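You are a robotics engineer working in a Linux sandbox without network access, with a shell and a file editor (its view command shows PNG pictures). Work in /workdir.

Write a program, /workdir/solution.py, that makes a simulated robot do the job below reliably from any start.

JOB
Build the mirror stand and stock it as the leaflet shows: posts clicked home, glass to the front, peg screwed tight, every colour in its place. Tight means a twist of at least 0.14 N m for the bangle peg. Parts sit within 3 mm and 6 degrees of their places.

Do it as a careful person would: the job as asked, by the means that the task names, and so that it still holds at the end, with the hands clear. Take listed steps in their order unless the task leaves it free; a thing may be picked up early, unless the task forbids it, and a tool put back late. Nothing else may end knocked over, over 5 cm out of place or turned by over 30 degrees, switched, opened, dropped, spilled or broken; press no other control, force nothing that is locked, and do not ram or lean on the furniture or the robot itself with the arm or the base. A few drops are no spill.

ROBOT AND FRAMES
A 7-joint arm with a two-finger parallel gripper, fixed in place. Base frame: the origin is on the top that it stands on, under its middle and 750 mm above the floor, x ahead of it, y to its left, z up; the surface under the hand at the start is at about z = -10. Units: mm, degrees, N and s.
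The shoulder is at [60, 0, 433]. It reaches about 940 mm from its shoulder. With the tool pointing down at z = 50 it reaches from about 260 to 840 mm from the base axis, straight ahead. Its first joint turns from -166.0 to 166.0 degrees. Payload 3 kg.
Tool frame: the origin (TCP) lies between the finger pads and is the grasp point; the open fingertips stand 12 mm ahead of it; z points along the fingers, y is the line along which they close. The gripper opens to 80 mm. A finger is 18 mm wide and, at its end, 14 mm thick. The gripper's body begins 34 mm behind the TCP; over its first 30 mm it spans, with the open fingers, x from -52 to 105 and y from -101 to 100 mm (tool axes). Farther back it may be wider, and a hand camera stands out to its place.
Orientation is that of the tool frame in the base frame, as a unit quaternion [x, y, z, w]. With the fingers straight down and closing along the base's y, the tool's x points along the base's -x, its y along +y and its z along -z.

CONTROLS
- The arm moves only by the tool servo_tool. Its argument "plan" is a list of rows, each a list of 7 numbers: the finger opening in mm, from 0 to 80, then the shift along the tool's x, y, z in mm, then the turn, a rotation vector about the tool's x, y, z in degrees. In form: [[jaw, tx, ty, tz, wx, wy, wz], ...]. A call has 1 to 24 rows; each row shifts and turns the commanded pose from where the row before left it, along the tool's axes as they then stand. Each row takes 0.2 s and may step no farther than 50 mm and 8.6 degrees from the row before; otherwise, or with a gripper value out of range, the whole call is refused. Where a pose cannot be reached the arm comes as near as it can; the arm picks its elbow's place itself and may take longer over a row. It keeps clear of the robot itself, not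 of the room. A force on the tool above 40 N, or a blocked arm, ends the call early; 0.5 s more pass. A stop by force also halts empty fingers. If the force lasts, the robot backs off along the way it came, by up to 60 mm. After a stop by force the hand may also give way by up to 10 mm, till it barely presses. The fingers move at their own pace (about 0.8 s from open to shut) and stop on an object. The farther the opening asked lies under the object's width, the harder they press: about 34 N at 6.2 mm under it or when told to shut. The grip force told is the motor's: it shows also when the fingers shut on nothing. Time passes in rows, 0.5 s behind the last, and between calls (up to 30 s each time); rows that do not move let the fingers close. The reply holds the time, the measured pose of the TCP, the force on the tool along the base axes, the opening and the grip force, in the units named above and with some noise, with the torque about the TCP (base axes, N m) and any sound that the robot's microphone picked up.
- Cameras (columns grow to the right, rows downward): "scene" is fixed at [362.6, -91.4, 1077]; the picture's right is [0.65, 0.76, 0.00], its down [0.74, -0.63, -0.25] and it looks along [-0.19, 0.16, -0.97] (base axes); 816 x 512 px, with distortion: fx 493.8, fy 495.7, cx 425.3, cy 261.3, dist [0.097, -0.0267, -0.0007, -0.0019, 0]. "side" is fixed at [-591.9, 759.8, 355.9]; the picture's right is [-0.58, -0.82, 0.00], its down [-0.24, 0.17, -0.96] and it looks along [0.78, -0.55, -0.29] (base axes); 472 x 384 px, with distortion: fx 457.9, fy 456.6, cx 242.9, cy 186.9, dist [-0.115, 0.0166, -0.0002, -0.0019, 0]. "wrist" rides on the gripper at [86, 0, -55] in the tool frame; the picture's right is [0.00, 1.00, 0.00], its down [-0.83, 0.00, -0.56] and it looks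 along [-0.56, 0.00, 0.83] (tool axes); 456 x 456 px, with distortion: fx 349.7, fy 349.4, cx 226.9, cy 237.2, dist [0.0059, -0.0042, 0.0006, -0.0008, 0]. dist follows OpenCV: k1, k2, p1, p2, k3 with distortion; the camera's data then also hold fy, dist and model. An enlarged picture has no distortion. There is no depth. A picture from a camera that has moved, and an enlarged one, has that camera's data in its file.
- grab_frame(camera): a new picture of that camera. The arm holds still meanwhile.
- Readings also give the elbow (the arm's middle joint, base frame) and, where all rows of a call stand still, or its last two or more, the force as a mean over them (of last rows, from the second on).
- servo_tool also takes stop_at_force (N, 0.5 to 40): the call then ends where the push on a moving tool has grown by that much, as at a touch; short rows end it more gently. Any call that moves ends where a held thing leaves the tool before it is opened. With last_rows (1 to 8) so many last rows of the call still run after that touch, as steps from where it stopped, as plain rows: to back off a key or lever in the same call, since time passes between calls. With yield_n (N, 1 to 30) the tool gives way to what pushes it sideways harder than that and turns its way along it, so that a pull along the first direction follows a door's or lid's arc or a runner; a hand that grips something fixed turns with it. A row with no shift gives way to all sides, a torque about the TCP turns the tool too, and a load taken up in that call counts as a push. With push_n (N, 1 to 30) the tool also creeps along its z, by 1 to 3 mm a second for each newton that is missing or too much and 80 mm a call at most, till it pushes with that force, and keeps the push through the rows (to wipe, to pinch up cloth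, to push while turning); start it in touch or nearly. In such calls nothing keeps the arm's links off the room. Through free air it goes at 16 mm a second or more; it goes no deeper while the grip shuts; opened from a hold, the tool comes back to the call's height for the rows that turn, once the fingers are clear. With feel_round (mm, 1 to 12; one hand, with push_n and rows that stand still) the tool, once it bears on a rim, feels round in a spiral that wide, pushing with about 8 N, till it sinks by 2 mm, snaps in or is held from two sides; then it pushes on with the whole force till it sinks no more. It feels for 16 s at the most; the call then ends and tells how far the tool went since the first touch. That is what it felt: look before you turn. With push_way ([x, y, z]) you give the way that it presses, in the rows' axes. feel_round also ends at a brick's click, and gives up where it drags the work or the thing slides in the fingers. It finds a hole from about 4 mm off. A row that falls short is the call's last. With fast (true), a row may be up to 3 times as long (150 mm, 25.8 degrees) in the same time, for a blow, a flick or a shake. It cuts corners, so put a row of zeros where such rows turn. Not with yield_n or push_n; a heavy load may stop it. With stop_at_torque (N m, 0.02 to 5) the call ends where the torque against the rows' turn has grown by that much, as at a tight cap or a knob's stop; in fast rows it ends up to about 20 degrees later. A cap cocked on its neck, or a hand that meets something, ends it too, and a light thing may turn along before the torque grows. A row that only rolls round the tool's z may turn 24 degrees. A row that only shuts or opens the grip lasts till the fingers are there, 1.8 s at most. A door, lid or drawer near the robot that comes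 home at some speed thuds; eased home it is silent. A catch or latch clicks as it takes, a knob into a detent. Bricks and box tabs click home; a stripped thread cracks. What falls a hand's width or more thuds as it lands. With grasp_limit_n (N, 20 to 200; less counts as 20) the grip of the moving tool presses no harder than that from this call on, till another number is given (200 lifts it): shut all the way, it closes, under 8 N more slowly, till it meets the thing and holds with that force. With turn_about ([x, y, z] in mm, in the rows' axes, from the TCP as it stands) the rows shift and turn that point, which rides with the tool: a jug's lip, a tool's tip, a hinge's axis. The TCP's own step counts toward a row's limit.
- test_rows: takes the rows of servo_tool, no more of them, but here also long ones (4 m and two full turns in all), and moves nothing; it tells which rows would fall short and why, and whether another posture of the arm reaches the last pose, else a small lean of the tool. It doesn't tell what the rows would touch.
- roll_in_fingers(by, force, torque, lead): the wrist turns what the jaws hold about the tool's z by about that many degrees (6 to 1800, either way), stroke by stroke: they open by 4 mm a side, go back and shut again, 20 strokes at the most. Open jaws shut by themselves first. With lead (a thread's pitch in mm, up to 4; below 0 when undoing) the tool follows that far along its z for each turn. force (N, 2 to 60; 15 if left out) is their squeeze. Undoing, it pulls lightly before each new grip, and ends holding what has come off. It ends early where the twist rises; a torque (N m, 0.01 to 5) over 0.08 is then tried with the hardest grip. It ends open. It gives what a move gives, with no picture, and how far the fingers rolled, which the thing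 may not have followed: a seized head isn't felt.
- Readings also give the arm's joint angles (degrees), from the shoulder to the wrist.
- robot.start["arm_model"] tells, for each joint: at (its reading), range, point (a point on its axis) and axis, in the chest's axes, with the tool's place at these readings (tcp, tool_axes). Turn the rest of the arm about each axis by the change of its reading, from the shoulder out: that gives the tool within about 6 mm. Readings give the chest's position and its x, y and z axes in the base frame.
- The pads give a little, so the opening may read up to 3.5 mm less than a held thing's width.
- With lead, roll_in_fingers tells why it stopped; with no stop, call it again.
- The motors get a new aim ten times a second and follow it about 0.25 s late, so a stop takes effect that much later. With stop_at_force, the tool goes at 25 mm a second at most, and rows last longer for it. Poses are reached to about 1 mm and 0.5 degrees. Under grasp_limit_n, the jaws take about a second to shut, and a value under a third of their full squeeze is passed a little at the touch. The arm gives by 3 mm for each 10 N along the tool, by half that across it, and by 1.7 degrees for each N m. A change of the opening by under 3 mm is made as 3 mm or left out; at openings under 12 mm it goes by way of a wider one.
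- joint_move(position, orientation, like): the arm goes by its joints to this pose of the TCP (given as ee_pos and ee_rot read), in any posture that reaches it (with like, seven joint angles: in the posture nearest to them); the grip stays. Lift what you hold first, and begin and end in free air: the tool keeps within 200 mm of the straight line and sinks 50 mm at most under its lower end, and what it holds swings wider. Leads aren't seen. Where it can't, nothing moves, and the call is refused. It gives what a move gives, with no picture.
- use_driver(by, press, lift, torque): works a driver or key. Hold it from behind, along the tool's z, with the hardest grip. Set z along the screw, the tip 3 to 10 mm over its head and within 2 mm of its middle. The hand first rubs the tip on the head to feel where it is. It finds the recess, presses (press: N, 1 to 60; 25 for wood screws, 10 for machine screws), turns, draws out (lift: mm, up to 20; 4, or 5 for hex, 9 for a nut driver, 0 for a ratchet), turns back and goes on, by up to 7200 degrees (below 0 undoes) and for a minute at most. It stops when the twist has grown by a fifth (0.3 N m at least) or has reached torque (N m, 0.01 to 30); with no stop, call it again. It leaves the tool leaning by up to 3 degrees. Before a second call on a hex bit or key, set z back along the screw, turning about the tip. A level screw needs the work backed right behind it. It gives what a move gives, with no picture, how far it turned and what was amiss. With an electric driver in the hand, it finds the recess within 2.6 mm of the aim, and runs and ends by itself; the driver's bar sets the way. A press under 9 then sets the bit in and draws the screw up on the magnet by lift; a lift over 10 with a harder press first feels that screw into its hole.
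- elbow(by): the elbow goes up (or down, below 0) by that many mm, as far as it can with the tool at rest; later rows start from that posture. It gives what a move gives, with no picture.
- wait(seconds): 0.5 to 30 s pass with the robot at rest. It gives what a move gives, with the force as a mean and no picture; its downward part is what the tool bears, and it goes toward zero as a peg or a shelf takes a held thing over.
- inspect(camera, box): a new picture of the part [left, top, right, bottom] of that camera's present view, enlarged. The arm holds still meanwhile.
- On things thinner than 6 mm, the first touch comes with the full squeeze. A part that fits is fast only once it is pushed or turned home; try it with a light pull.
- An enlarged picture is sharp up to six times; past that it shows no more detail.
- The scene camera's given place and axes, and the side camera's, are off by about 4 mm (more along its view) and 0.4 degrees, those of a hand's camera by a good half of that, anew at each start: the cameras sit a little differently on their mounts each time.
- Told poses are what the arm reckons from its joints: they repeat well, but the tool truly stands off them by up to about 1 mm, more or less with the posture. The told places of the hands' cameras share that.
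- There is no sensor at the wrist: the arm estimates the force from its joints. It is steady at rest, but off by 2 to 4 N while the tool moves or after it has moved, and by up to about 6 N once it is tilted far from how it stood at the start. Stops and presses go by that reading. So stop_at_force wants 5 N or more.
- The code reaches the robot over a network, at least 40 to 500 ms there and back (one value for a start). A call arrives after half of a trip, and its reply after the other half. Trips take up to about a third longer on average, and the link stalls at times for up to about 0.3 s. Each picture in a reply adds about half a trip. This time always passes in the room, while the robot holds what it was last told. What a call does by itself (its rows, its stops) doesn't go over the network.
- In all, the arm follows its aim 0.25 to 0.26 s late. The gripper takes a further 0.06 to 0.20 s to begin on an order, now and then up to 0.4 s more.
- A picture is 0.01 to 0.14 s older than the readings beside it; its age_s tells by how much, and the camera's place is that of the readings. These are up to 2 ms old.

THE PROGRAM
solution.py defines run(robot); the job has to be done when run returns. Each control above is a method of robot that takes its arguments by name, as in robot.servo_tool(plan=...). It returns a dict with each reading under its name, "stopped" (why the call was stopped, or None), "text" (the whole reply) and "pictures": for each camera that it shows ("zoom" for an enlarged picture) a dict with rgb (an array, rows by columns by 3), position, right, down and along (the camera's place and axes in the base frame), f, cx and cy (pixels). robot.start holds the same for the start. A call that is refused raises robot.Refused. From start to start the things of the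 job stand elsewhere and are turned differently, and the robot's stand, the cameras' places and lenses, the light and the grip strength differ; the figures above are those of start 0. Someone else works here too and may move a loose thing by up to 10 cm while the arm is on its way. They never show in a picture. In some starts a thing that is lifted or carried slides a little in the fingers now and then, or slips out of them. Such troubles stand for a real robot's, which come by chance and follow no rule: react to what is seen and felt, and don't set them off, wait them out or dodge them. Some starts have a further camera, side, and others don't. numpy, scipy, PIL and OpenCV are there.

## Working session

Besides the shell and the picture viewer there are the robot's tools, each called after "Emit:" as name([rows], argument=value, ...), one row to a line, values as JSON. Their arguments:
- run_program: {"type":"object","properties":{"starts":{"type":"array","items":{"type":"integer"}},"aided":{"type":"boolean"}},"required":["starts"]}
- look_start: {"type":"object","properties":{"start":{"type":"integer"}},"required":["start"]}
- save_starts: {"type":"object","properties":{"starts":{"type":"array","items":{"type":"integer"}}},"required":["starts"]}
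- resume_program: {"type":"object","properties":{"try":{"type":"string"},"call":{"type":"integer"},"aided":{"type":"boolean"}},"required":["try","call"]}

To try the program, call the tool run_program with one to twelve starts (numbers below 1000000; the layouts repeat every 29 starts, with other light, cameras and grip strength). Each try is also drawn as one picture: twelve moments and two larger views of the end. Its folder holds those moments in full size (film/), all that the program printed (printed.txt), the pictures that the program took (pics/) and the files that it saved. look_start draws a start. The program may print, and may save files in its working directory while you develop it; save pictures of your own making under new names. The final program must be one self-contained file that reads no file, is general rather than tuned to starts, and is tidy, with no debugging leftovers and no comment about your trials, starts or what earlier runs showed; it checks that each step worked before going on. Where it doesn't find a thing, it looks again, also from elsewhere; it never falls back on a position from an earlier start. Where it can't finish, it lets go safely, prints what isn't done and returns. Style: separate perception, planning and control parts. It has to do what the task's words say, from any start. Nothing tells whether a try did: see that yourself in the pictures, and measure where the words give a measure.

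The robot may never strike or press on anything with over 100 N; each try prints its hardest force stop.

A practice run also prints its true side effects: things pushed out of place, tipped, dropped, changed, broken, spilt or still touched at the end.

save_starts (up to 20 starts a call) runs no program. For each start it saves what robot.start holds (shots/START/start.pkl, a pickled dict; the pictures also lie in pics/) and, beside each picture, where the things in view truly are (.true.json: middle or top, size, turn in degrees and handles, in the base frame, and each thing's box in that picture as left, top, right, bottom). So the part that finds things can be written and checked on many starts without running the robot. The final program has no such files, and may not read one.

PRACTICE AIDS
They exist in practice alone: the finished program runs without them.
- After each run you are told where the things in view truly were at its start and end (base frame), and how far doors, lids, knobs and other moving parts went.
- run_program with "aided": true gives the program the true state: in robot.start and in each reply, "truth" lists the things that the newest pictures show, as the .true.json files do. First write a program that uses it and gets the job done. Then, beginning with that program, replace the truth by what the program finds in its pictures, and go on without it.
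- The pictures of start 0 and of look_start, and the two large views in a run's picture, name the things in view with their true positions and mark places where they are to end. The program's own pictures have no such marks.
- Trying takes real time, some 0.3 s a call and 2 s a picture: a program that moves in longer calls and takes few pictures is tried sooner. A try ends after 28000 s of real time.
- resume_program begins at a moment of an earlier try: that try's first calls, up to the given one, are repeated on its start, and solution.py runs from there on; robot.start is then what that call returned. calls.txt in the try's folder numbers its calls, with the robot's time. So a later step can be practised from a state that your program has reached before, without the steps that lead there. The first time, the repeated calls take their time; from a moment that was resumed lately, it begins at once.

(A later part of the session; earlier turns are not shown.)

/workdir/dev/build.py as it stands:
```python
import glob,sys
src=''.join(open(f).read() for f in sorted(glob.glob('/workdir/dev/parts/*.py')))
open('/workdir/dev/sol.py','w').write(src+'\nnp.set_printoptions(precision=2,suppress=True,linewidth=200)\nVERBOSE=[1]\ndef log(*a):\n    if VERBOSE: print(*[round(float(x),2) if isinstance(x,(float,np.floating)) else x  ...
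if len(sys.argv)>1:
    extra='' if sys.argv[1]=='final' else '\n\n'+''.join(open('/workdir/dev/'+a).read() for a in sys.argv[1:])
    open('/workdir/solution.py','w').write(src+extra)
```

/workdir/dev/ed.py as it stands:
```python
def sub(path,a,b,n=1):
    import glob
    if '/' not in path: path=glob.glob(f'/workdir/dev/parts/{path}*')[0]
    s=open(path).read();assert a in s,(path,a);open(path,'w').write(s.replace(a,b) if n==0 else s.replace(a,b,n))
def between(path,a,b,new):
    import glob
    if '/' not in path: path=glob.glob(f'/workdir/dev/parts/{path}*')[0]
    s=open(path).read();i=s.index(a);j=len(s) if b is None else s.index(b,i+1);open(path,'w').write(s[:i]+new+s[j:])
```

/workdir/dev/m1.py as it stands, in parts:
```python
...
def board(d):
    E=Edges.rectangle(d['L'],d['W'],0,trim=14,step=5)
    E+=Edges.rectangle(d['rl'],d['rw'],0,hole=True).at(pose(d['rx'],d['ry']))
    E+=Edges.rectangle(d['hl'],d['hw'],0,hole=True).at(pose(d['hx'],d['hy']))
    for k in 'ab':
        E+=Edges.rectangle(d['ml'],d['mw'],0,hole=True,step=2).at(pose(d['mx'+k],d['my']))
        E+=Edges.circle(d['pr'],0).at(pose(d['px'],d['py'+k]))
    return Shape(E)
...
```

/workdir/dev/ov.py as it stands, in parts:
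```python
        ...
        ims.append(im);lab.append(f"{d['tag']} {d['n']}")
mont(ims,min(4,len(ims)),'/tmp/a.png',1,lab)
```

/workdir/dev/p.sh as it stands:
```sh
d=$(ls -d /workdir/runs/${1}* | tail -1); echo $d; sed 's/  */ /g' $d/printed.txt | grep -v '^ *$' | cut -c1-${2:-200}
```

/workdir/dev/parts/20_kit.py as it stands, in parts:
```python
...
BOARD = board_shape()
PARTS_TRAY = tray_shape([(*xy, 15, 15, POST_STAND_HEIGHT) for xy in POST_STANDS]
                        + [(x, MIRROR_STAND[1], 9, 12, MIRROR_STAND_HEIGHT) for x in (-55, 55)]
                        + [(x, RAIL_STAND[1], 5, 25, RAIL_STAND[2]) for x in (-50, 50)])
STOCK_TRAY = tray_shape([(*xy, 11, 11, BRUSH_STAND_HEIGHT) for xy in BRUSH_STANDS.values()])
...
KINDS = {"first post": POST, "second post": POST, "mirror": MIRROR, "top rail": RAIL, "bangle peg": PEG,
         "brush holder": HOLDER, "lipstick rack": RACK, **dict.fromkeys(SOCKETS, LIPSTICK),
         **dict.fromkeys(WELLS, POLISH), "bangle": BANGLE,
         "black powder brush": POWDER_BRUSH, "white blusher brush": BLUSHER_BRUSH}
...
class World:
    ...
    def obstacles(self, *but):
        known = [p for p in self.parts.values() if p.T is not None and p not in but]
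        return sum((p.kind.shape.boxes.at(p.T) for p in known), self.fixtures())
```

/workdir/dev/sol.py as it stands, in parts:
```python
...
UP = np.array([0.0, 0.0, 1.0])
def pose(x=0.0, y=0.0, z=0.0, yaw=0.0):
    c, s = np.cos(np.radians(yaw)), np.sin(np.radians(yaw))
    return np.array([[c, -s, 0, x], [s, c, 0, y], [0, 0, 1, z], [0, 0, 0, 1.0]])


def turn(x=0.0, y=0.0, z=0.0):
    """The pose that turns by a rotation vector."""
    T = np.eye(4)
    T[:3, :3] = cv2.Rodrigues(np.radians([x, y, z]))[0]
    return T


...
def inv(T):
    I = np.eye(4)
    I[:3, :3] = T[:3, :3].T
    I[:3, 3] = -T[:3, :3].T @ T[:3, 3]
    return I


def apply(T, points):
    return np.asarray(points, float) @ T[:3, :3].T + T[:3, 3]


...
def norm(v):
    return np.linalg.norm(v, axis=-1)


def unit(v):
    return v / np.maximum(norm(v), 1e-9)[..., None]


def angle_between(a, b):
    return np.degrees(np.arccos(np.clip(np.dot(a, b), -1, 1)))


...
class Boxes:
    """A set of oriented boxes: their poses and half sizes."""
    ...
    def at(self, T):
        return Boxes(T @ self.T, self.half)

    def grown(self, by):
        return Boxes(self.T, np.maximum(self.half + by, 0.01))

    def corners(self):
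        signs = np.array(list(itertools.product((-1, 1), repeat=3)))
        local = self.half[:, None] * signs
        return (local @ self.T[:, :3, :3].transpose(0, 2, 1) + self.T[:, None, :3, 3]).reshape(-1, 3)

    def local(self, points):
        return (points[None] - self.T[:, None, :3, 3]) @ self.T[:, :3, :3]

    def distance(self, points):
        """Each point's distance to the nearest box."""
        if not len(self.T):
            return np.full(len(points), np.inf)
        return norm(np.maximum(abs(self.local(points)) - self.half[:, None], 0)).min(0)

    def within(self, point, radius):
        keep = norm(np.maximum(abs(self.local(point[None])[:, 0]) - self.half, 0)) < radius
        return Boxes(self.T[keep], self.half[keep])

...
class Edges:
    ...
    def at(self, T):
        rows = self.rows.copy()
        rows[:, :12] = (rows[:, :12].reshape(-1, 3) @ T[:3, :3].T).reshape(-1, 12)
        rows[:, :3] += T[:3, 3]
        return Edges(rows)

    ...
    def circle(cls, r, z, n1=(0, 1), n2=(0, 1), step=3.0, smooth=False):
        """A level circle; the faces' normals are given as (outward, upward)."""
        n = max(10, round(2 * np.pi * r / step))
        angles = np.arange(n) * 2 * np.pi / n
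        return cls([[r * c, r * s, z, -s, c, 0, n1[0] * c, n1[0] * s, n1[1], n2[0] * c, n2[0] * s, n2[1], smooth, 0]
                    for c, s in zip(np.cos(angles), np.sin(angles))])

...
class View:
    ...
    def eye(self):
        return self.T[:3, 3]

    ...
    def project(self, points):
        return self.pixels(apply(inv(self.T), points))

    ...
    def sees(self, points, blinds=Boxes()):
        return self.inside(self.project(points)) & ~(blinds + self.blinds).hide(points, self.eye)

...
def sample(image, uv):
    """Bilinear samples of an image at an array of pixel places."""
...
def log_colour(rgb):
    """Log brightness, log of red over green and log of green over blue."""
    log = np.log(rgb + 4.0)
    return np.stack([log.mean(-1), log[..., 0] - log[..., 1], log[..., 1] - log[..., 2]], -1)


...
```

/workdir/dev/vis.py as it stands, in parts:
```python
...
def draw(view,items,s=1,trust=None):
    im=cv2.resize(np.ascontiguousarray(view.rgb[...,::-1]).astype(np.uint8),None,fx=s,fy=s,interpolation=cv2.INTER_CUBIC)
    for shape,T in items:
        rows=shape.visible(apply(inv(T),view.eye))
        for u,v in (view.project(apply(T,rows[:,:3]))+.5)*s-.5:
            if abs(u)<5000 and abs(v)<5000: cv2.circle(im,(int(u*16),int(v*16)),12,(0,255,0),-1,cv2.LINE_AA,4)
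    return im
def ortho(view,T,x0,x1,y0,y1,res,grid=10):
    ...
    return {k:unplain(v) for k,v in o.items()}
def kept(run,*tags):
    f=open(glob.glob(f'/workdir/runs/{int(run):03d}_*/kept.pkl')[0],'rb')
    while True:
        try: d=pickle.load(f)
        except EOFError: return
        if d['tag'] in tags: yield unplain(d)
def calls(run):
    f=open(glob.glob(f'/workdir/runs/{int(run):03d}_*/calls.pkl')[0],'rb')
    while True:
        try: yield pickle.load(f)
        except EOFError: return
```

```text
                                                                                                                                                                                                                                                                                                                                                                                                                                                                                                                                                                                                                                                                                                                                                                                                                                                                                                                                                                                                                                                                                                                                                                                                                                                                                                                                                                                                                                                                                                                                                                                                                                                                                                                                                                                                                                                                                                                                                           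                                                                                                                                                                                                                                                                                                                                                  
open: ['first post', 'second post', 'mirror', 'top rail', 'bangle peg', 'brush holder', 'lipstick rack', 'red lipstick', 'pink lipstick', 'orange lipstick', 'purple lipstick', 'teal nail polish', 'yellow nail polish', 'bangle', 'black powder brush', 'white blusher brush'] 84 s

start 34: the program ran to its end; ended at 25 s after 11 calls; force stops 0; side effects: none; picture: runs/026_start34/film.png
truly, at the start (base frame, mm): mirror middle [281.0, 408.0, 65.0], turned -81.0 degrees; top rail middle [98.0, 378.0, 17.0], turned -81.0 degrees; bangle middle [342.0, -357.0, 11.0], turned -94.0 degrees; lipstick rack middle [173.0, -248.0, 17.0], turned -94.0 degrees; brush holder middle [200.0, -363.0, 26.0], turned -80.0 degrees; red lipstick middle [290.0, -333.0, 39.0], turned 70.0 degrees; pink lipstick middle [236.0, -297.0, 39.0], turned -29.0 degrees; orange lipstick middle [275.0, -366.0, 39.0], turned 176.0 degrees; purple lipstick middle [236.0, -238.0, 39.0], turned -94.0 degrees; teal nail polish middle [298.0, -213.0, 36.0], turned -94.0 degrees; yellow nail polish middle [293.0, -273.0, 36.0], turned -94.0 degrees; black powder brush middle [384.0, -227.0, 17.0], turned 179.0 degrees; white blusher brush middle [359.0, -273.0, 65.0], turned -94.0 degrees; grooved post middle [173.0, 451.0, 77.0], turned -81.0 degrees; grooved post middle [182.0, 392.0, 77.0], turned -81.0 degrees; bangle peg middle [204.0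, 328.0, 23.0], turned 37.0 degrees
truly, at the end (base frame, mm): mirror middle [281.0, 408.0, 65.0], turned -81.0 degrees; top rail middle [98.0, 378.0, 17.0], turned -81.0 degrees; bangle middle [342.0, -357.0, 11.0], turned -94.0 degrees; lipstick rack middle [173.0, -248.0, 17.0], turned -94.0 degrees; brush holder middle [200.0, -363.0, 26.0], turned -80.0 degrees; red lipstick middle [290.0, -333.0, 39.0], turned 70.0 degrees; pink lipstick middle [236.0, -297.0, 39.0], turned -29.0 degrees; orange lipstick middle [275.0, -366.0, 39.0], turned 176.0 degrees; purple lipstick middle [236.0, -238.0, 39.0], turned -94.0 degrees; teal nail polish middle [298.0, -213.0, 36.0], turned -94.0 degrees; yellow nail polish middle [293.0, -273.0, 36.0], turned -94.0 degrees; black powder brush middle [384.0, -227.0, 17.0], turned 179.0 degrees; white blusher brush middle [359.0, -273.0, 65.0], turned -94.0 degrees; grooved post middle [173.0, 451.0, 77.0], turned -81.0 degrees; grooved post middle [182.0, 392.0, 77.0], turned -81.0 degrees; bangle peg middle [204.0, 328.0, 23.0], turned 37.0 degrees
                                                                                                                                                                                                                                                                                                                                                                                                                                                                                                                                                                                                                                                                                                                                                                                                                                                                                                                                                                                                                                                                                                                                                                                                                                                                                                                                    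                                                                                                                                                                                                                                                                                                                                                                                                                                                                                                                                                                                                                                                                                                                                                                                                                                                                                                                                                                         
open: ['first post', 'second post', 'mirror', 'top rail', 'bangle peg', 'brush holder', 'lipstick rack', 'red lipstick', 'pink lipstick', 'orange lipstick', 'purple lipstick', 'teal nail polish', 'yellow nail polish', 'bangle', 'black powder brush', 'white blusher brush'] 28 s

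start 35: the program ran to its end; ended at 100 s after 58 calls; force stops 0; side effects: none; picture: runs/026_start35/film.png
truly, at the start (base frame, mm): mirror middle [364.0, 380.0, 67.0], turned -91.0 degrees; top rail middle [95.0, 250.0, 5.0], turned -13.0 degrees; bangle middle [384.0, -314.0, 13.0], turned -92.0 degrees; lipstick rack middle [211.0, -211.0, 19.0], turned -92.0 degrees; brush holder middle [229.0, -322.0, 28.0], turned -92.0 degrees; red lipstick middle [272.0, -244.0, 41.0], turned -92.0 degrees; pink lipstick middle [276.0, -154.0, 41.0], turned -92.0 degrees; orange lipstick middle [298.0, -321.0, 41.0], turned -145.0 degrees; purple lipstick middle [274.0, -199.0, 41.0], turned -92.0 degrees; teal nail polish middle [335.0, -172.0, 38.0], turned -92.0 degrees; yellow nail polish middle [313.0, -224.0, 38.0], turned 83.0 degrees; black powder brush middle [539.0, -293.0, 11.0], turned -47.0 degrees; white blusher brush middle [398.0, -229.0, 67.0], turned -92.0 degrees; grooved post middle [265.0, 441.0, 79.0], turned -91.0 degrees; grooved post middle [264.0, 381.0, 79.0], turned -91.0 degrees; bangle peg middle [263.0, 311.0, 31.0], turned 89.0 degrees
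truly, at the end (base frame, mm): mirror middle [364.0, 380.0, 67.0], turned -91.0 degrees; top rail middle [95.0, 250.0, 5.0], turned -13.0 degrees; bangle middle [384.0, -314.0, 13.0], turned -92.0 degrees; lipstick rack middle [211.0, -211.0, 19.0], turned -92.0 degrees; brush holder middle [229.0, -322.0, 28.0], turned -92.0 degrees; red lipstick middle [272.0, -244.0, 41.0], turned -92.0 degrees; pink lipstick middle [276.0, -154.0, 41.0], turned -92.0 degrees; orange lipstick middle [298.0, -321.0, 41.0], turned -145.0 degrees; purple lipstick middle [274.0, -199.0, 41.0], turned -92.0 degrees; teal nail polish middle [335.0, -172.0, 38.0], turned -92.0 degrees; yellow nail polish middle [313.0, -224.0, 38.0], turned 83.0 degrees; black powder brush middle [539.0, -293.0, 11.0], turned -47.0 degrees; white blusher brush middle [398.0, -229.0, 67.0], turned -92.0 degrees; grooved post middle [265.0, 441.0, 79.0], turned -91.0 degrees; grooved post middle [264.0, 381.0, 79.0], turned -91.0 degrees; bangle peg middle [263.0, 311.0, 31.0], turned 89.0 degrees
                                                                                                                                                                                                                                                                                                                                                                                                                                                                                                                                                                                                                                                                                                                                                                                                                                                                                                                                                                                                                                                                                                                                                                                                                                                                                                                                                                        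                                                                                                                                                                                                                                                                                                                                                                                                                                                                                                                                                                                                                                                                                                                                                                                                                                                                                                                                     
open: ['first post', 'second post', 'mirror', 'top rail', 'bangle peg', 'brush holder', 'lipstick rack', 'red lipstick', 'pink lipstick', 'orange lipstick', 'purple lipstick', 'teal nail polish', 'yellow nail polish', 'bangle', 'black powder brush', 'white blusher brush'] 83 s
```

```bash
cd /workdir; for s in 34 0 4 22; do bash dev/p.sh 026_start$s 170 | grep -v ' dz '; done
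```

```text
/workdir/runs/026_start34
ENDED the board and the trays are not to be seen
[11] MARK 28 s
open: ['first post', 'second post', 'mirror', 'top rail', 'bangle peg', 'brush holder', 'lipstick rack', 'red lipstick', 'pink lipstick', 'orange lipstick', 'purple lipst
/workdir/runs/026_start0
[15] by joints [ 64.48 -18.88 -13.34 163.06 -7.09 31.57 -182.39] [ 64.4 -19. -13.4 163.2 -7.6 31.4 -182.2]
[28] board view 0.92
[28] board view 0.89
[28] board view 0.92
[28] board view 0.92
[28] board view 0.9
[28] board view 0.91
[28] finger view 0.94
[28] finger view 0.93
[28] calibration [ 1.13 -0.11 4.92 0.13 -0.04 0.03 0. -0.04 -0.04 -0. 0.02 -0.06 0.01 -2.2 4.46 -4.73 0.83] 0.16
[28] board [227.16 199.48 11.27] -51.17
[43] tray 0.78 [422.89 -52.32 -3.73] -50.94
[53] tray 0.77 [-15.09 443.63 -3.73] -62.08
[54] MARK 99 s
open: ['first post', 'second post', 'mirror', 'top rail', 'bangle peg', 'brush holder', 'lipstick rack', 'red lipstick', 'pink lipstick', 'orange lipstick', 'purple lipst
/workdir/runs/026_start4
[12] by joints [ 71.1 -20.4 -24.77 163.2 -14.19 32.31 -180.77] [ 70.7 -20.3 -24.1 163.1 -14.2 32.5 -180.6]
[23] by joints [ 37.55 -36.65 57.51 169.71 36.01 43.57 98.82] [ 37.2 -36.9 57.9 169.6 36.4 43.7 98.6]
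[27] by joints [100.3 -33.92 -63.12 170.2 -49.48 58.13 4.77] [ 97.3 -31.1 -59.5 170.6 -46.7 55.7 2.4]
[30] board view 0.87
[30] board view 0.91
[30] board view 0.9
[30] board view 0.9
[30] board view 0.89
[30] board view 0.92
[30] finger view 0.94
[30] finger view 0.94
[30] calibration [ 0.06 -0.82 3.82 -0.05 -0.05 -0.01 -0. -0. 0.1 -0.11 0.27 0.06 -0. -9.55 8.44 1.48 0.89] 0.21
[30] board [238.11 192.6 17.48] -39.11
[47] tray 0.76 [471.04 -28.4 2.48] -39.06
[62] by joints [ 53.14 -1.81 45.71 139.6 0. 37.87 -161.12] [ 67.6 -1.5 31.2 139.5 -0.6 38.1 -160.8]
[63] tray 0.79 [-38.45 393.8 2.48] -42.22
[64] MARK 95 s
open: ['first post', 'second post', 'mirror', 'top rail', 'bangle peg', 'brush holder', 'lipstick rack', 'red lipstick', 'pink lipstick', 'orange lipstick', 'purple lipst
/workdir/runs/026_start22
[15] by joints [ -55.36 7.15 -6.46 148.94 -6.95 21.99 -115.36] [ -53.7 7.2 -8.1 149. -6.6 21.8 -115.5]
[28] board view 0.89
[28] board view 0.89
[28] board view 0.92
[28] board view 0.92
[28] board view 0.92
[28] board view 0.91
[28] finger view 0.93
[28] finger view 0.91
[28] calibration [ 0.7 -0.21 4.83 0.36 0.2 0.02 -0. 0.02 0.01 -0.03 0.03 -0.02 -0.02 0.94 -6.49 -2.75 -0.61] 0.18
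[28] board [ 298.46 -335.48 13.25] -94.61
[43] tray 0.58 [ 249.03 -664.43 -1.75] -96.77
[53] tray 0.56 [267.08 -22.61 -1.75] -96.72
[54] MARK 83 s
open: ['first post', 'second post', 'mirror', 'top rail', 'bangle peg', 'brush holder', 'lipstick rack', 'red lipstick', 'pink lipstick', 'orange lipstick', 'purple lipst
```

View /workdir/runs/026_start34/film.png

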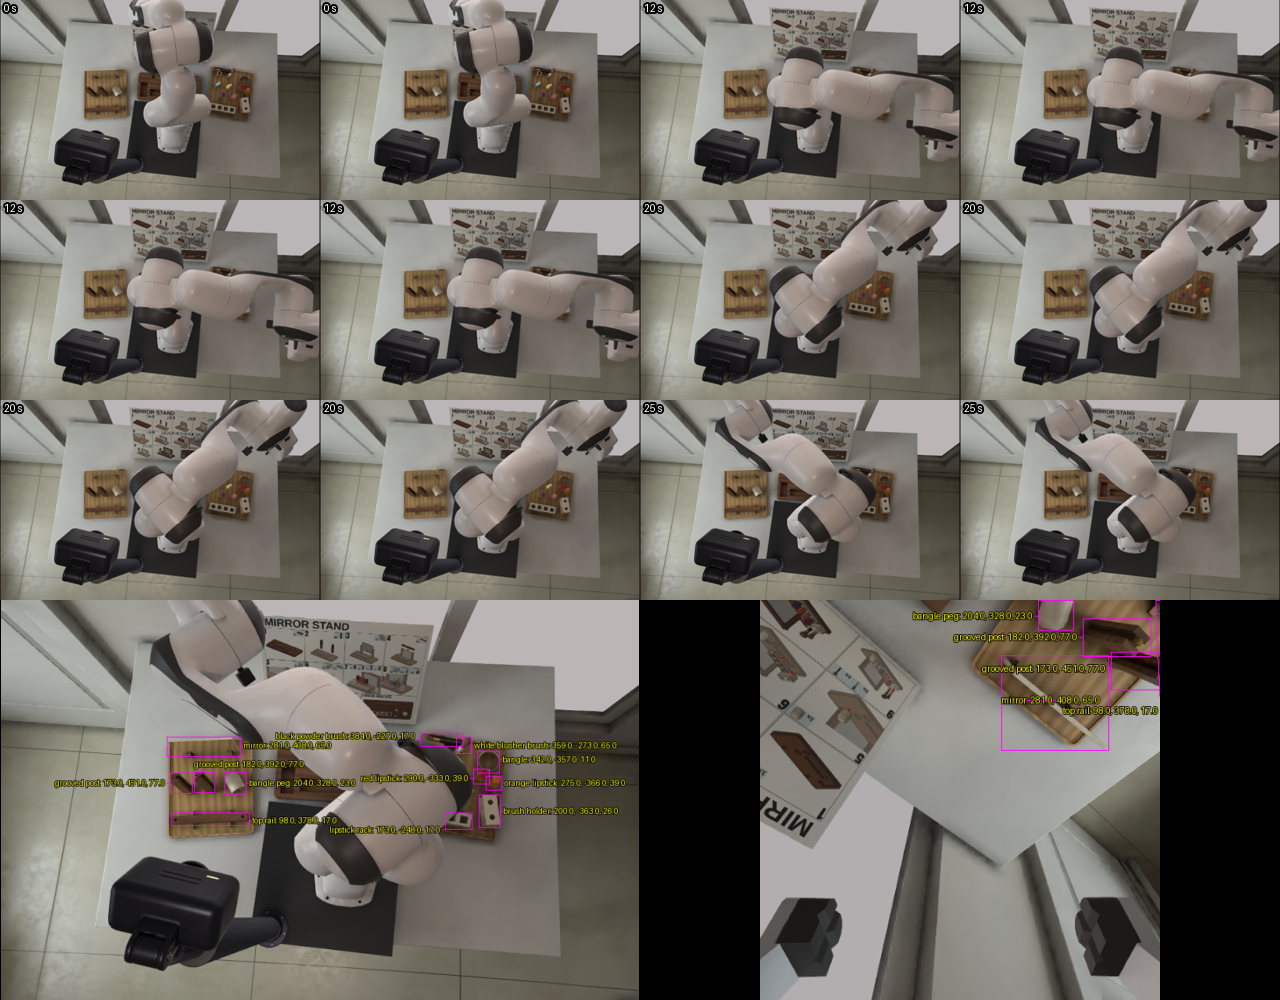

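```bash
cd /workdir/dev && cat mont.py && python3 - <<'EOF'
from ed import *
sub('/workdir/dev/vis.py',"""def kept(run,*tags):
    f=open(glob.glob(f'/workdir/runs/{int(run):03d}_*/kept.pkl')[0],'rb')""","""def rdir(run):
    r,_,s=str(run).partition('.')
    return glob.glob(f'/workdir/runs/{int(r):03d}_start{s or "*"}')[0]
def kept(run,*tags):
    f=open(rdir(run)+'/kept.pkl','rb')""")
sub('/workdir/dev/vis.py',"""open(glob.glob(f'/workdir/runs/{int(run):03d}_*/calls.pkl')[0],'rb')""","open(rdir(run)+'/calls.pkl','rb')")
from vis import *
d=next(kept('26.22','survey'))
V=d['views'];W=d['world']
ims=[draw(v,[(BOARD,W.board),(STOCK_TRAY,W.stock_tray),(PARTS_TRAY,W.parts_tray)]) for v in V[2:]]
cv2.imwrite('/tmp/a.png',np.vstack([np.hstack(ims[i:i+4]) for i in (0,4,8)]))
EOF
```

```text
import sys,cv2,numpy as np
def mont(ims,cols,out,scale=1,labels=None):
    ims=[cv2.resize(i,None,fx=scale,fy=scale,interpolation=cv2.INTER_AREA if scale<1 else cv2.INTER_CUBIC) for i in ims]
    h=max(i.shape[0] for i in ims);w=max(i.shape[1] for i in ims)
    rows=(len(ims)+cols-1)//cols
    M=np.zeros((rows*h,cols*w,3),np.uint8)
    for k,i in enumerate(ims):
        if i.ndim==2: i=np.dstack([i]*3)
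        M[k//cols*h:k//cols*h+i.shape[0],k%cols*w:k%cols*w+i.shape[1]]=i
        if labels: cv2.putText(M,str(labels[k]),(k%cols*w+3,k//cols*h+15),0,0.5,(0,255,255),1)
    cv2.imwrite(out,M)
if __name__=='__main__':
    out,cols,scale=sys.argv[1],int(sys.argv[2]),float(sys.argv[3])
    mont([cv2.imread(f) for f in sys.argv[4:]],cols,out,scale,[f[-24:] for f in sys.argv[4:]])
```

View /tmp/a.png

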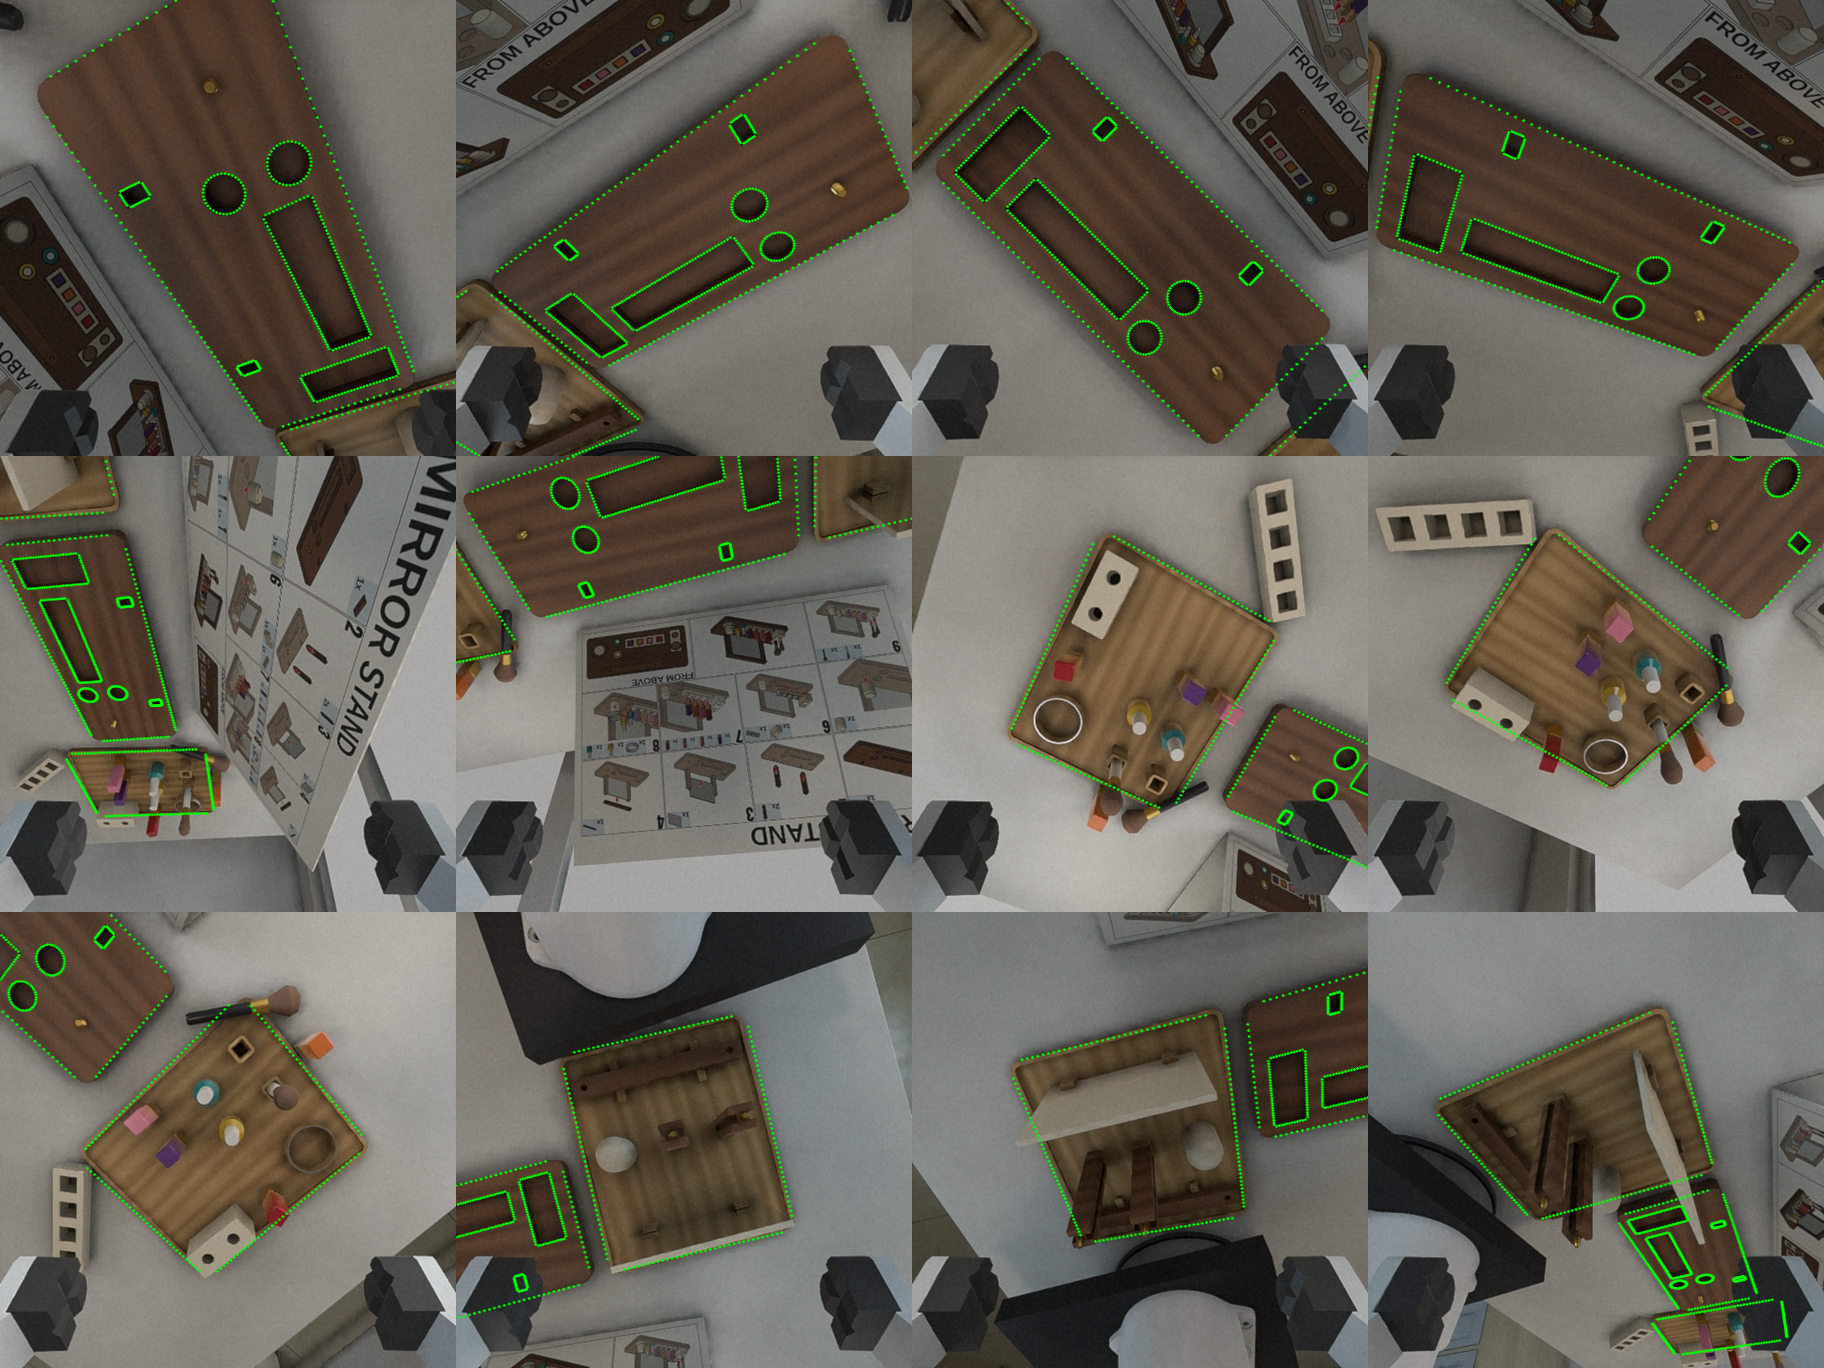

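```bash
cd /workdir/dev && python3 - <<'EOF'
from ed import *
between('10','    def hide(self, points, eye):','\n\ndef box_clearance','''    def front(self, points, eye):
        """On the way from each point to an eye, the share after which the last box is left behind (0 if there is none)."""
        p = self.local(points)
        d = self.local(eye[None]) - p
        d = np.where(abs(d) < 1e-9, 1e-9, d)
        a, b = (-self.half[:, None] - p) / d, (self.half[:, None] - p) / d
        enter, leave = np.minimum(a, b).max(2), np.maximum(a, b).min(2)
        return np.where((enter < leave) & (enter < 1), leave, 0).max(0, initial=0)

    def hide(self, points, eye):
        return self.front(points, eye) > 0
''')
EOF
python3 build.py
cat > data.py <<'EOF'
from vis import *
S26=[0,2,4,5,7,13,20,22,25,28,35]
def tpose(t,kind):
    c=t['centre'];lying=t['tilt']>30
    if not lying: return pose(*c,t['yaw'])@pose(z=-kind.height/2)
    y=t['yaw']-(90 if 'brush' in t['name'] else 0)
    return pose(*c,y)@turn(y=t['tilt'])@pose(z=-kind.height/2)
def survey(run):
    d=next(kept(run,'survey'));W=d['world'];tr={}
    for t in next(kept(run,'truth'))['all']:
        n=t['name']
        if 'post' in n: n='first post' if apply(inv(W.parts_tray),t['centre'])[0]>-30 else 'second post'
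        tr[n]=tpose(t,KINDS[n])
    return d['views'],W,tr
EOF
cat > c1.py <<'EOF'
from data import *
def white(v):
    c=log_colour(v.rgb[::4,::4]).reshape(-1,3)
    w=np.zeros(3)
    for r in (.25,.12,.08):
        k=(norm(c[:,1:]-w[1:])<r)&(c[:,0]>np.percentile(c[:,0],40));w=np.median(c[k],0)
    return w
bands={'lipstick':[(22,'gold'),(27,None),(99,0)],'polish':[(33,0),(39,None),(99,'white')],'brush':[(69,0),(73,None),(87,'gold'),(92,None),(200,'bristle')]}
D={}
rng=np.random.default_rng(0)
for s in S26:
    V,W,tr=survey(f'26.{s}')
    for n,T in tr.items(): W.parts[n].T=T
    print(s,[tuple(np.round(white(v),2).tolist()) for v in V[8::2]])
    for v in V[6:]:
        w=white(v);C=log_colour(cv2.GaussianBlur(v.rgb,(0,0),1.0))-w
        for n,T in tr.items():
            k=KINDS[n];B=k.shape.boxes
            if n in('bangle','mirror'): continue
            if 'black' in n and T[2,2]<.5:
                def hd(T): return np.mean([sample(u.rgb,u.project(apply(T,[(0,0,12)]))).mean() for u in V[8:11]])
                T2=pose(*apply(T,k.middle))@pose(yaw=180)@pose(*-apply(T,k.middle))@T
                if hd(T2)<hd(T): T=T2
            c=B.corners();P=rng.uniform(c.min(0),c.max(0),(300,3));P=P[B.grown(-2.5).distance(P)==0][:60]
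            e=apply(inv(T),v.eye);z=(P+(e-P)*B.front(P,e)[:,None])[:,2]
            Pw=apply(T,P);ok=v.sees(Pw,W.obstacles(W.parts[n]).within(T[:3,3],150) if 0 else sum((p.kind.shape.boxes.at(p.T) for p in W.parts.values() if p.name!=n and p.T is not None),STOCK_TRAY.boxes.at(W.stock_tray)+PARTS_TRAY.boxes.at(W.parts_tray)))
            col=sample(C.astype(np.float32),v.project(Pw))
            main={'top':'walnut','first':'walnut','second':'walnut','bangle':'cream','brush':'cream','lipstick':'cream'}.get(n.split()[0],n.split()[0])
            b=bands.get(n.split()[-1],[(999,0)])
            for zz,cc in zip(z[ok],col[ok]):
                cl=next(x for t,x in b if zz<t)
                if cl is not None: D.setdefault(main if cl==0 else cl,[]).append([*cc,s])
        for cl,Pw in (('bamboo',apply(W.stock_tray,rng.uniform(-100,100,(60,3))*(1,1,0))),('board',apply(W.board,rng.uniform(-70,70,(60,3))*(2,1,0))),('table',apply(W.stock_tray,rng.uniform(-250,250,(200,3))*(1,1,0)))):
            ok=v.sees(Pw+UP*6,(sum((p.kind.shape.boxes.at(p.T) for p in W.parts.values() if p.T is not None),Boxes())).grown(4))
            if cl=='table': ok&=v.sees(Pw-4*UP,(STOCK_TRAY.boxes.at(W.stock_tray)+BOARD.boxes.at(W.board)).grown(5))
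            for cc in sample(C.astype(np.float32),v.project(Pw))[ok]: D.setdefault(cl,[]).append([*cc,s])
D={k:np.array(v) for k,v in D.items()};pickle.dump(D,open('/tmp/col.pkl','wb'))
cols=dict(red=(0,0,255),pink=(200,150,255),orange=(0,140,255),purple=(200,0,140),teal=(160,160,0),yellow=(0,230,230),white=(255,200,200),cream=(0,200,0),walnut=(20,50,110),board=(20,50,110),black=(0,0,0),gold=(0,120,150),bristle=(255,0,255),bamboo=(255,80,0),table=(150,150,150))
im=np.full((900,1500,3),255,np.uint8)
for k,d in D.items():
    print(k.ljust(8),len(d),*[np.percentile(d[:,i],[10,50,90]) for i in range(3)])
    for l,r,y,s in d[rng.permutation(len(d))[:700]]:
        cv2.circle(im,(int(350+r*300),int(600-y*300)),1,cols[k],-1)
        if -.15<r<.6 and -.15<y<.8: cv2.circle(im,(int(1000+r*800),int(750-y*900)),1,cols[k],-1)
cv2.imwrite('/tmp/a.png',im)
EOF
python3 c1.py
```

```text
0 [(4.71999979019165, 0.03999999910593033, 0.05000000074505806), (4.650000095367432, 0.03999999910593033, 0.05999999865889549), (4.809999942779541, -0.019999999552965164, 0.019999999552965164)]
2 [(4.900000095367432, -0.009999999776482582, -0.029999999329447746), (4.929999828338623, -0.009999999776482582, -0.029999999329447746), (4.940000057220459, -0.05000000074505806, -0.05000000074505806)]
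4 [(4.590000152587891, 0.07999999821186066, 0.07999999821186066), (4.610000133514404, 0.07999999821186066, 0.07999999821186066), (4.889999866485596, 0.05999999865889549, 0.07999999821186066)]
5 [(4.940000057220459, -0.12999999523162842, -0.019999999552965164), (4.960000038146973, -0.12999999523162842, -0.019999999552965164), (5.070000171661377, -0.17000000178813934, -0.03999999910593033)]
7 [(4.53000020980835, 0.019999999552965164, 0.07000000029802322), (4.710000038146973, 0.019999999552965164, 0.07000000029802322), (4.800000190734863, -0.03999999910593033, 0.029999999329447746)]
13 [(4.949999809265137, 0.019999999552965164, 0.05999999865889549), (4.800000190734863, 0.019999999552965164, 0.05999999865889549), (4.860000133514404, -0.019999999552965164, 0.019999999552965164)]
20 [(4.760000228881836, 0.009999999776482582, 0.05000000074505806), (4.659999847412109, 0.009999999776482582, 0.05000000074505806), (5.019999980926514, -0.019999999552965164, 0.029999999329447746)]
22 [(5.010000228881836, 0.019999999552965164, 0.05000000074505806), (4.980000019073486, 0.019999999552965164, 0.05000000074505806), (4.809999942779541, -0.019999999552965164, 0.009999999776482582)]
25 [(4.960000038146973, -0.009999999776482582, 0.019999999552965164), (4.909999847412109, -0.009999999776482582, 0.019999999552965164), (5.079999923706055, -0.05999999865889549, -0.019999999552965164)]
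28 [(4.739999771118164, 0.009999999776482582, 0.05999999865889549), (4.78000020980835, 0.0, 0.05000000074505806), (5.010000228881836, -0.029999999329447746, 0.05999999865889549)]
35 [(4.630000114440918, 0.03999999910593033, 0.09000000357627869), (4.710000038146973, 0.03999999910593033, 0.09000000357627869), (4.659999847412109, -0.009999999776482582, 0.05999999865889549)]
pink     2075 [-0.65 -0.25 -0.05] [0.39 0.5  0.55] [-0.23 -0.16  0.08]
walnut   5818 [-1.68 -1.08 -0.82] [0.29 0.34 0.43] [0.21 0.31 0.45]
cream    6474 [-0.47 -0.05  0.11] [0.04 0.06 0.1 ] [0.06 0.09 0.13]
board    2691 [-1.25 -0.79 -0.56] [0.2  0.3  0.37] [0.09 0.21 0.29]
table    4094 [-0.32 -0.02  0.18] [-0.02  0.    0.03] [-0.02  0.    0.03]
red      1984 [-1.19 -0.94 -0.59] [0.46 0.89 1.43] [-0.18  0.16  0.43]
gold     516 [-1.34 -1.08 -0.65] [0.2  0.39 0.46] [0.46 0.82 1.22]
orange   2089 [-0.94 -0.55 -0.29] [0.37 0.57 0.64] [0.28 0.66 0.82]
teal     733 [-1.05 -0.79 -0.47] [-0.86 -0.53 -0.11] [-0.04  0.02  0.2 ]
white    1715 [-0.36  0.08  0.25] [-0.03  0.01  0.09] [-0.02  0.01  0.08]
bristle  1285 [-0.99 -0.63 -0.41] [0.19 0.24 0.28] [0.09 0.13 0.18]
bamboo   1317 [-0.84 -0.57 -0.39] [0.2  0.23 0.26] [0.31 0.35 0.4 ]
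purple   1936 [-0.96 -0.7  -0.5 ] [0.29 0.42 0.54] [-0.78 -0.46  0.09]
yellow   418 [-0.98 -0.67 -0.3 ] [0.17 0.22 0.29] [0.54 0.84 1.19]
black    118 [-1.72 -1.27 -0.76] [0.01 0.04 0.24] [-0.05  0.    0.26]
```

View /tmp/a.png

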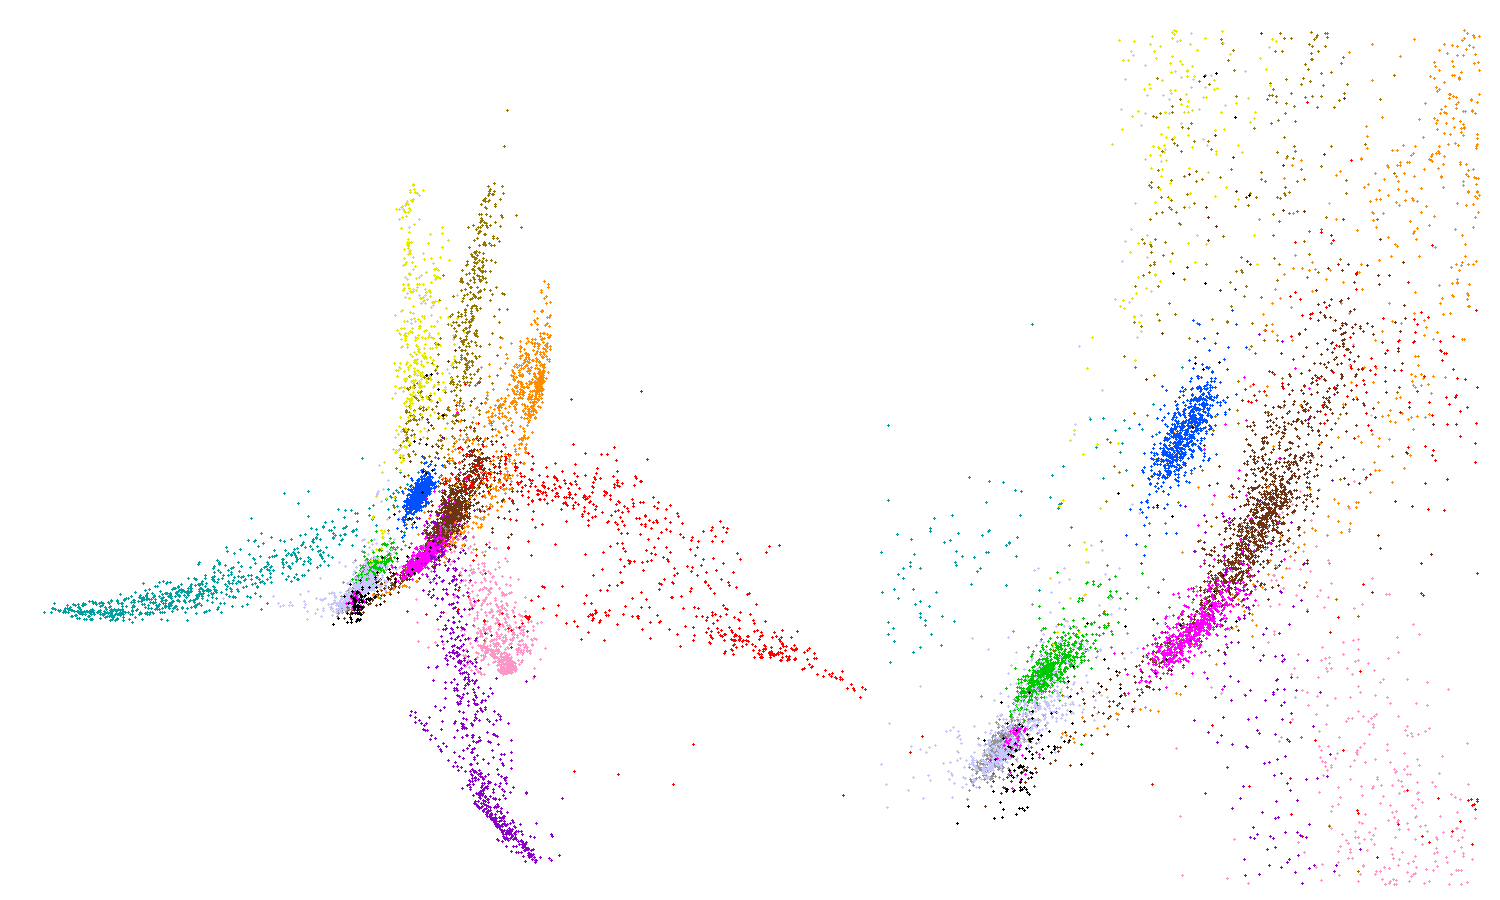

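```bash
cd /workdir/dev && cat > l1.py <<'EOF'
from data import *
# plane of the leaflet by photo-consistency, in the board's frame
out=[]
for s,x0,y0 in ((22,0,130),(5,0,160),(7,0,160),(0,0,160)):
    V,W,tr=survey(f'26.{s}')
    out+=[np.ascontiguousarray(v.rgb[...,::-1]).astype(np.uint8) for v in V[6:8]]
    sift=cv2.SIFT_create(contrastThreshold=.02)
    P=W.board@pose(x0,y0,-21)@turn(x=-27)@turn(x=90)
    ims=[ortho(v,P,-350,350,-30,330,.6,0) for v in V[:8]]
    F=[sift.detectAndCompute(i,None) for i in ims];pts=[]
    for a,b in itertools.combinations(range(8),2):
        if F[a][1] is None or F[b][1] is None or min(len(F[a][1]),len(F[b][1]))<3: continue
        for m,n in cv2.BFMatcher().knnMatch(F[a][1],F[b][1],2):
            if m.distance<.7*n.distance:
                rays=[]
                for v,kp in ((V[a],F[a][0][m.queryIdx]),(V[b],F[b][0][m.trainIdx])):
                    p=apply(P,(-350+kp.pt[0]*.6,330-kp.pt[1]*.6,0));rays.append((v.eye,unit(p-v.eye)))
                (e1,d1),(e2,d2)=rays
                if angle_between(d1,d2)<12: continue
                t=np.linalg.lstsq(np.c_[d1,-d2],e2-e1,rcond=None)[0];p1,p2=e1+t[0]*d1,e2+t[1]*d2
                if norm(p1-p2)<1.2: pts.append(apply(inv(W.board),(p1+p2)/2))
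    pts=np.array(pts);pts=pts[(pts[:,1]>90)&(pts[:,2]>-12)];k=np.ones(len(pts),bool)
    A=np.c_[np.ones(len(pts)),pts[:,0],pts[:,2]+21]
    for th in (40,20,10,5,3,2,2):
        c=np.linalg.lstsq(A[k],pts[k,1],rcond=None)[0];k=abs(A@c-pts[:,1])<th
    print(s,len(pts),k.sum(),c[0],np.degrees(np.arctan(c[1:])))
    P=W.board@pose(0,c[0],-21,np.degrees(np.arctan(c[1])))@turn(x=-np.degrees(np.arctan(c[2])))@turn(x=90)
    cv2.imwrite(f'/tmp/l{s}.png',np.hstack([ortho(v,P,-340,340,-20,320,.8,20) for v in V[6:8]]))
cv2.imwrite('/tmp/a.png',np.vstack([cv2.imread(f'/tmp/l{s}.png') for s in (22,5,7)]))
EOF
python3 l1.py
```

```text
22 1399 1319 125.11549012209126 [-6.04 30.16]
5 685 544 161.33441859857695 [ 0.18 30.19]
7 410 396 150.09729147958987 [ 1.   30.01]
0 717 694 148.52016864537342 [ 0.24 29.99]
```

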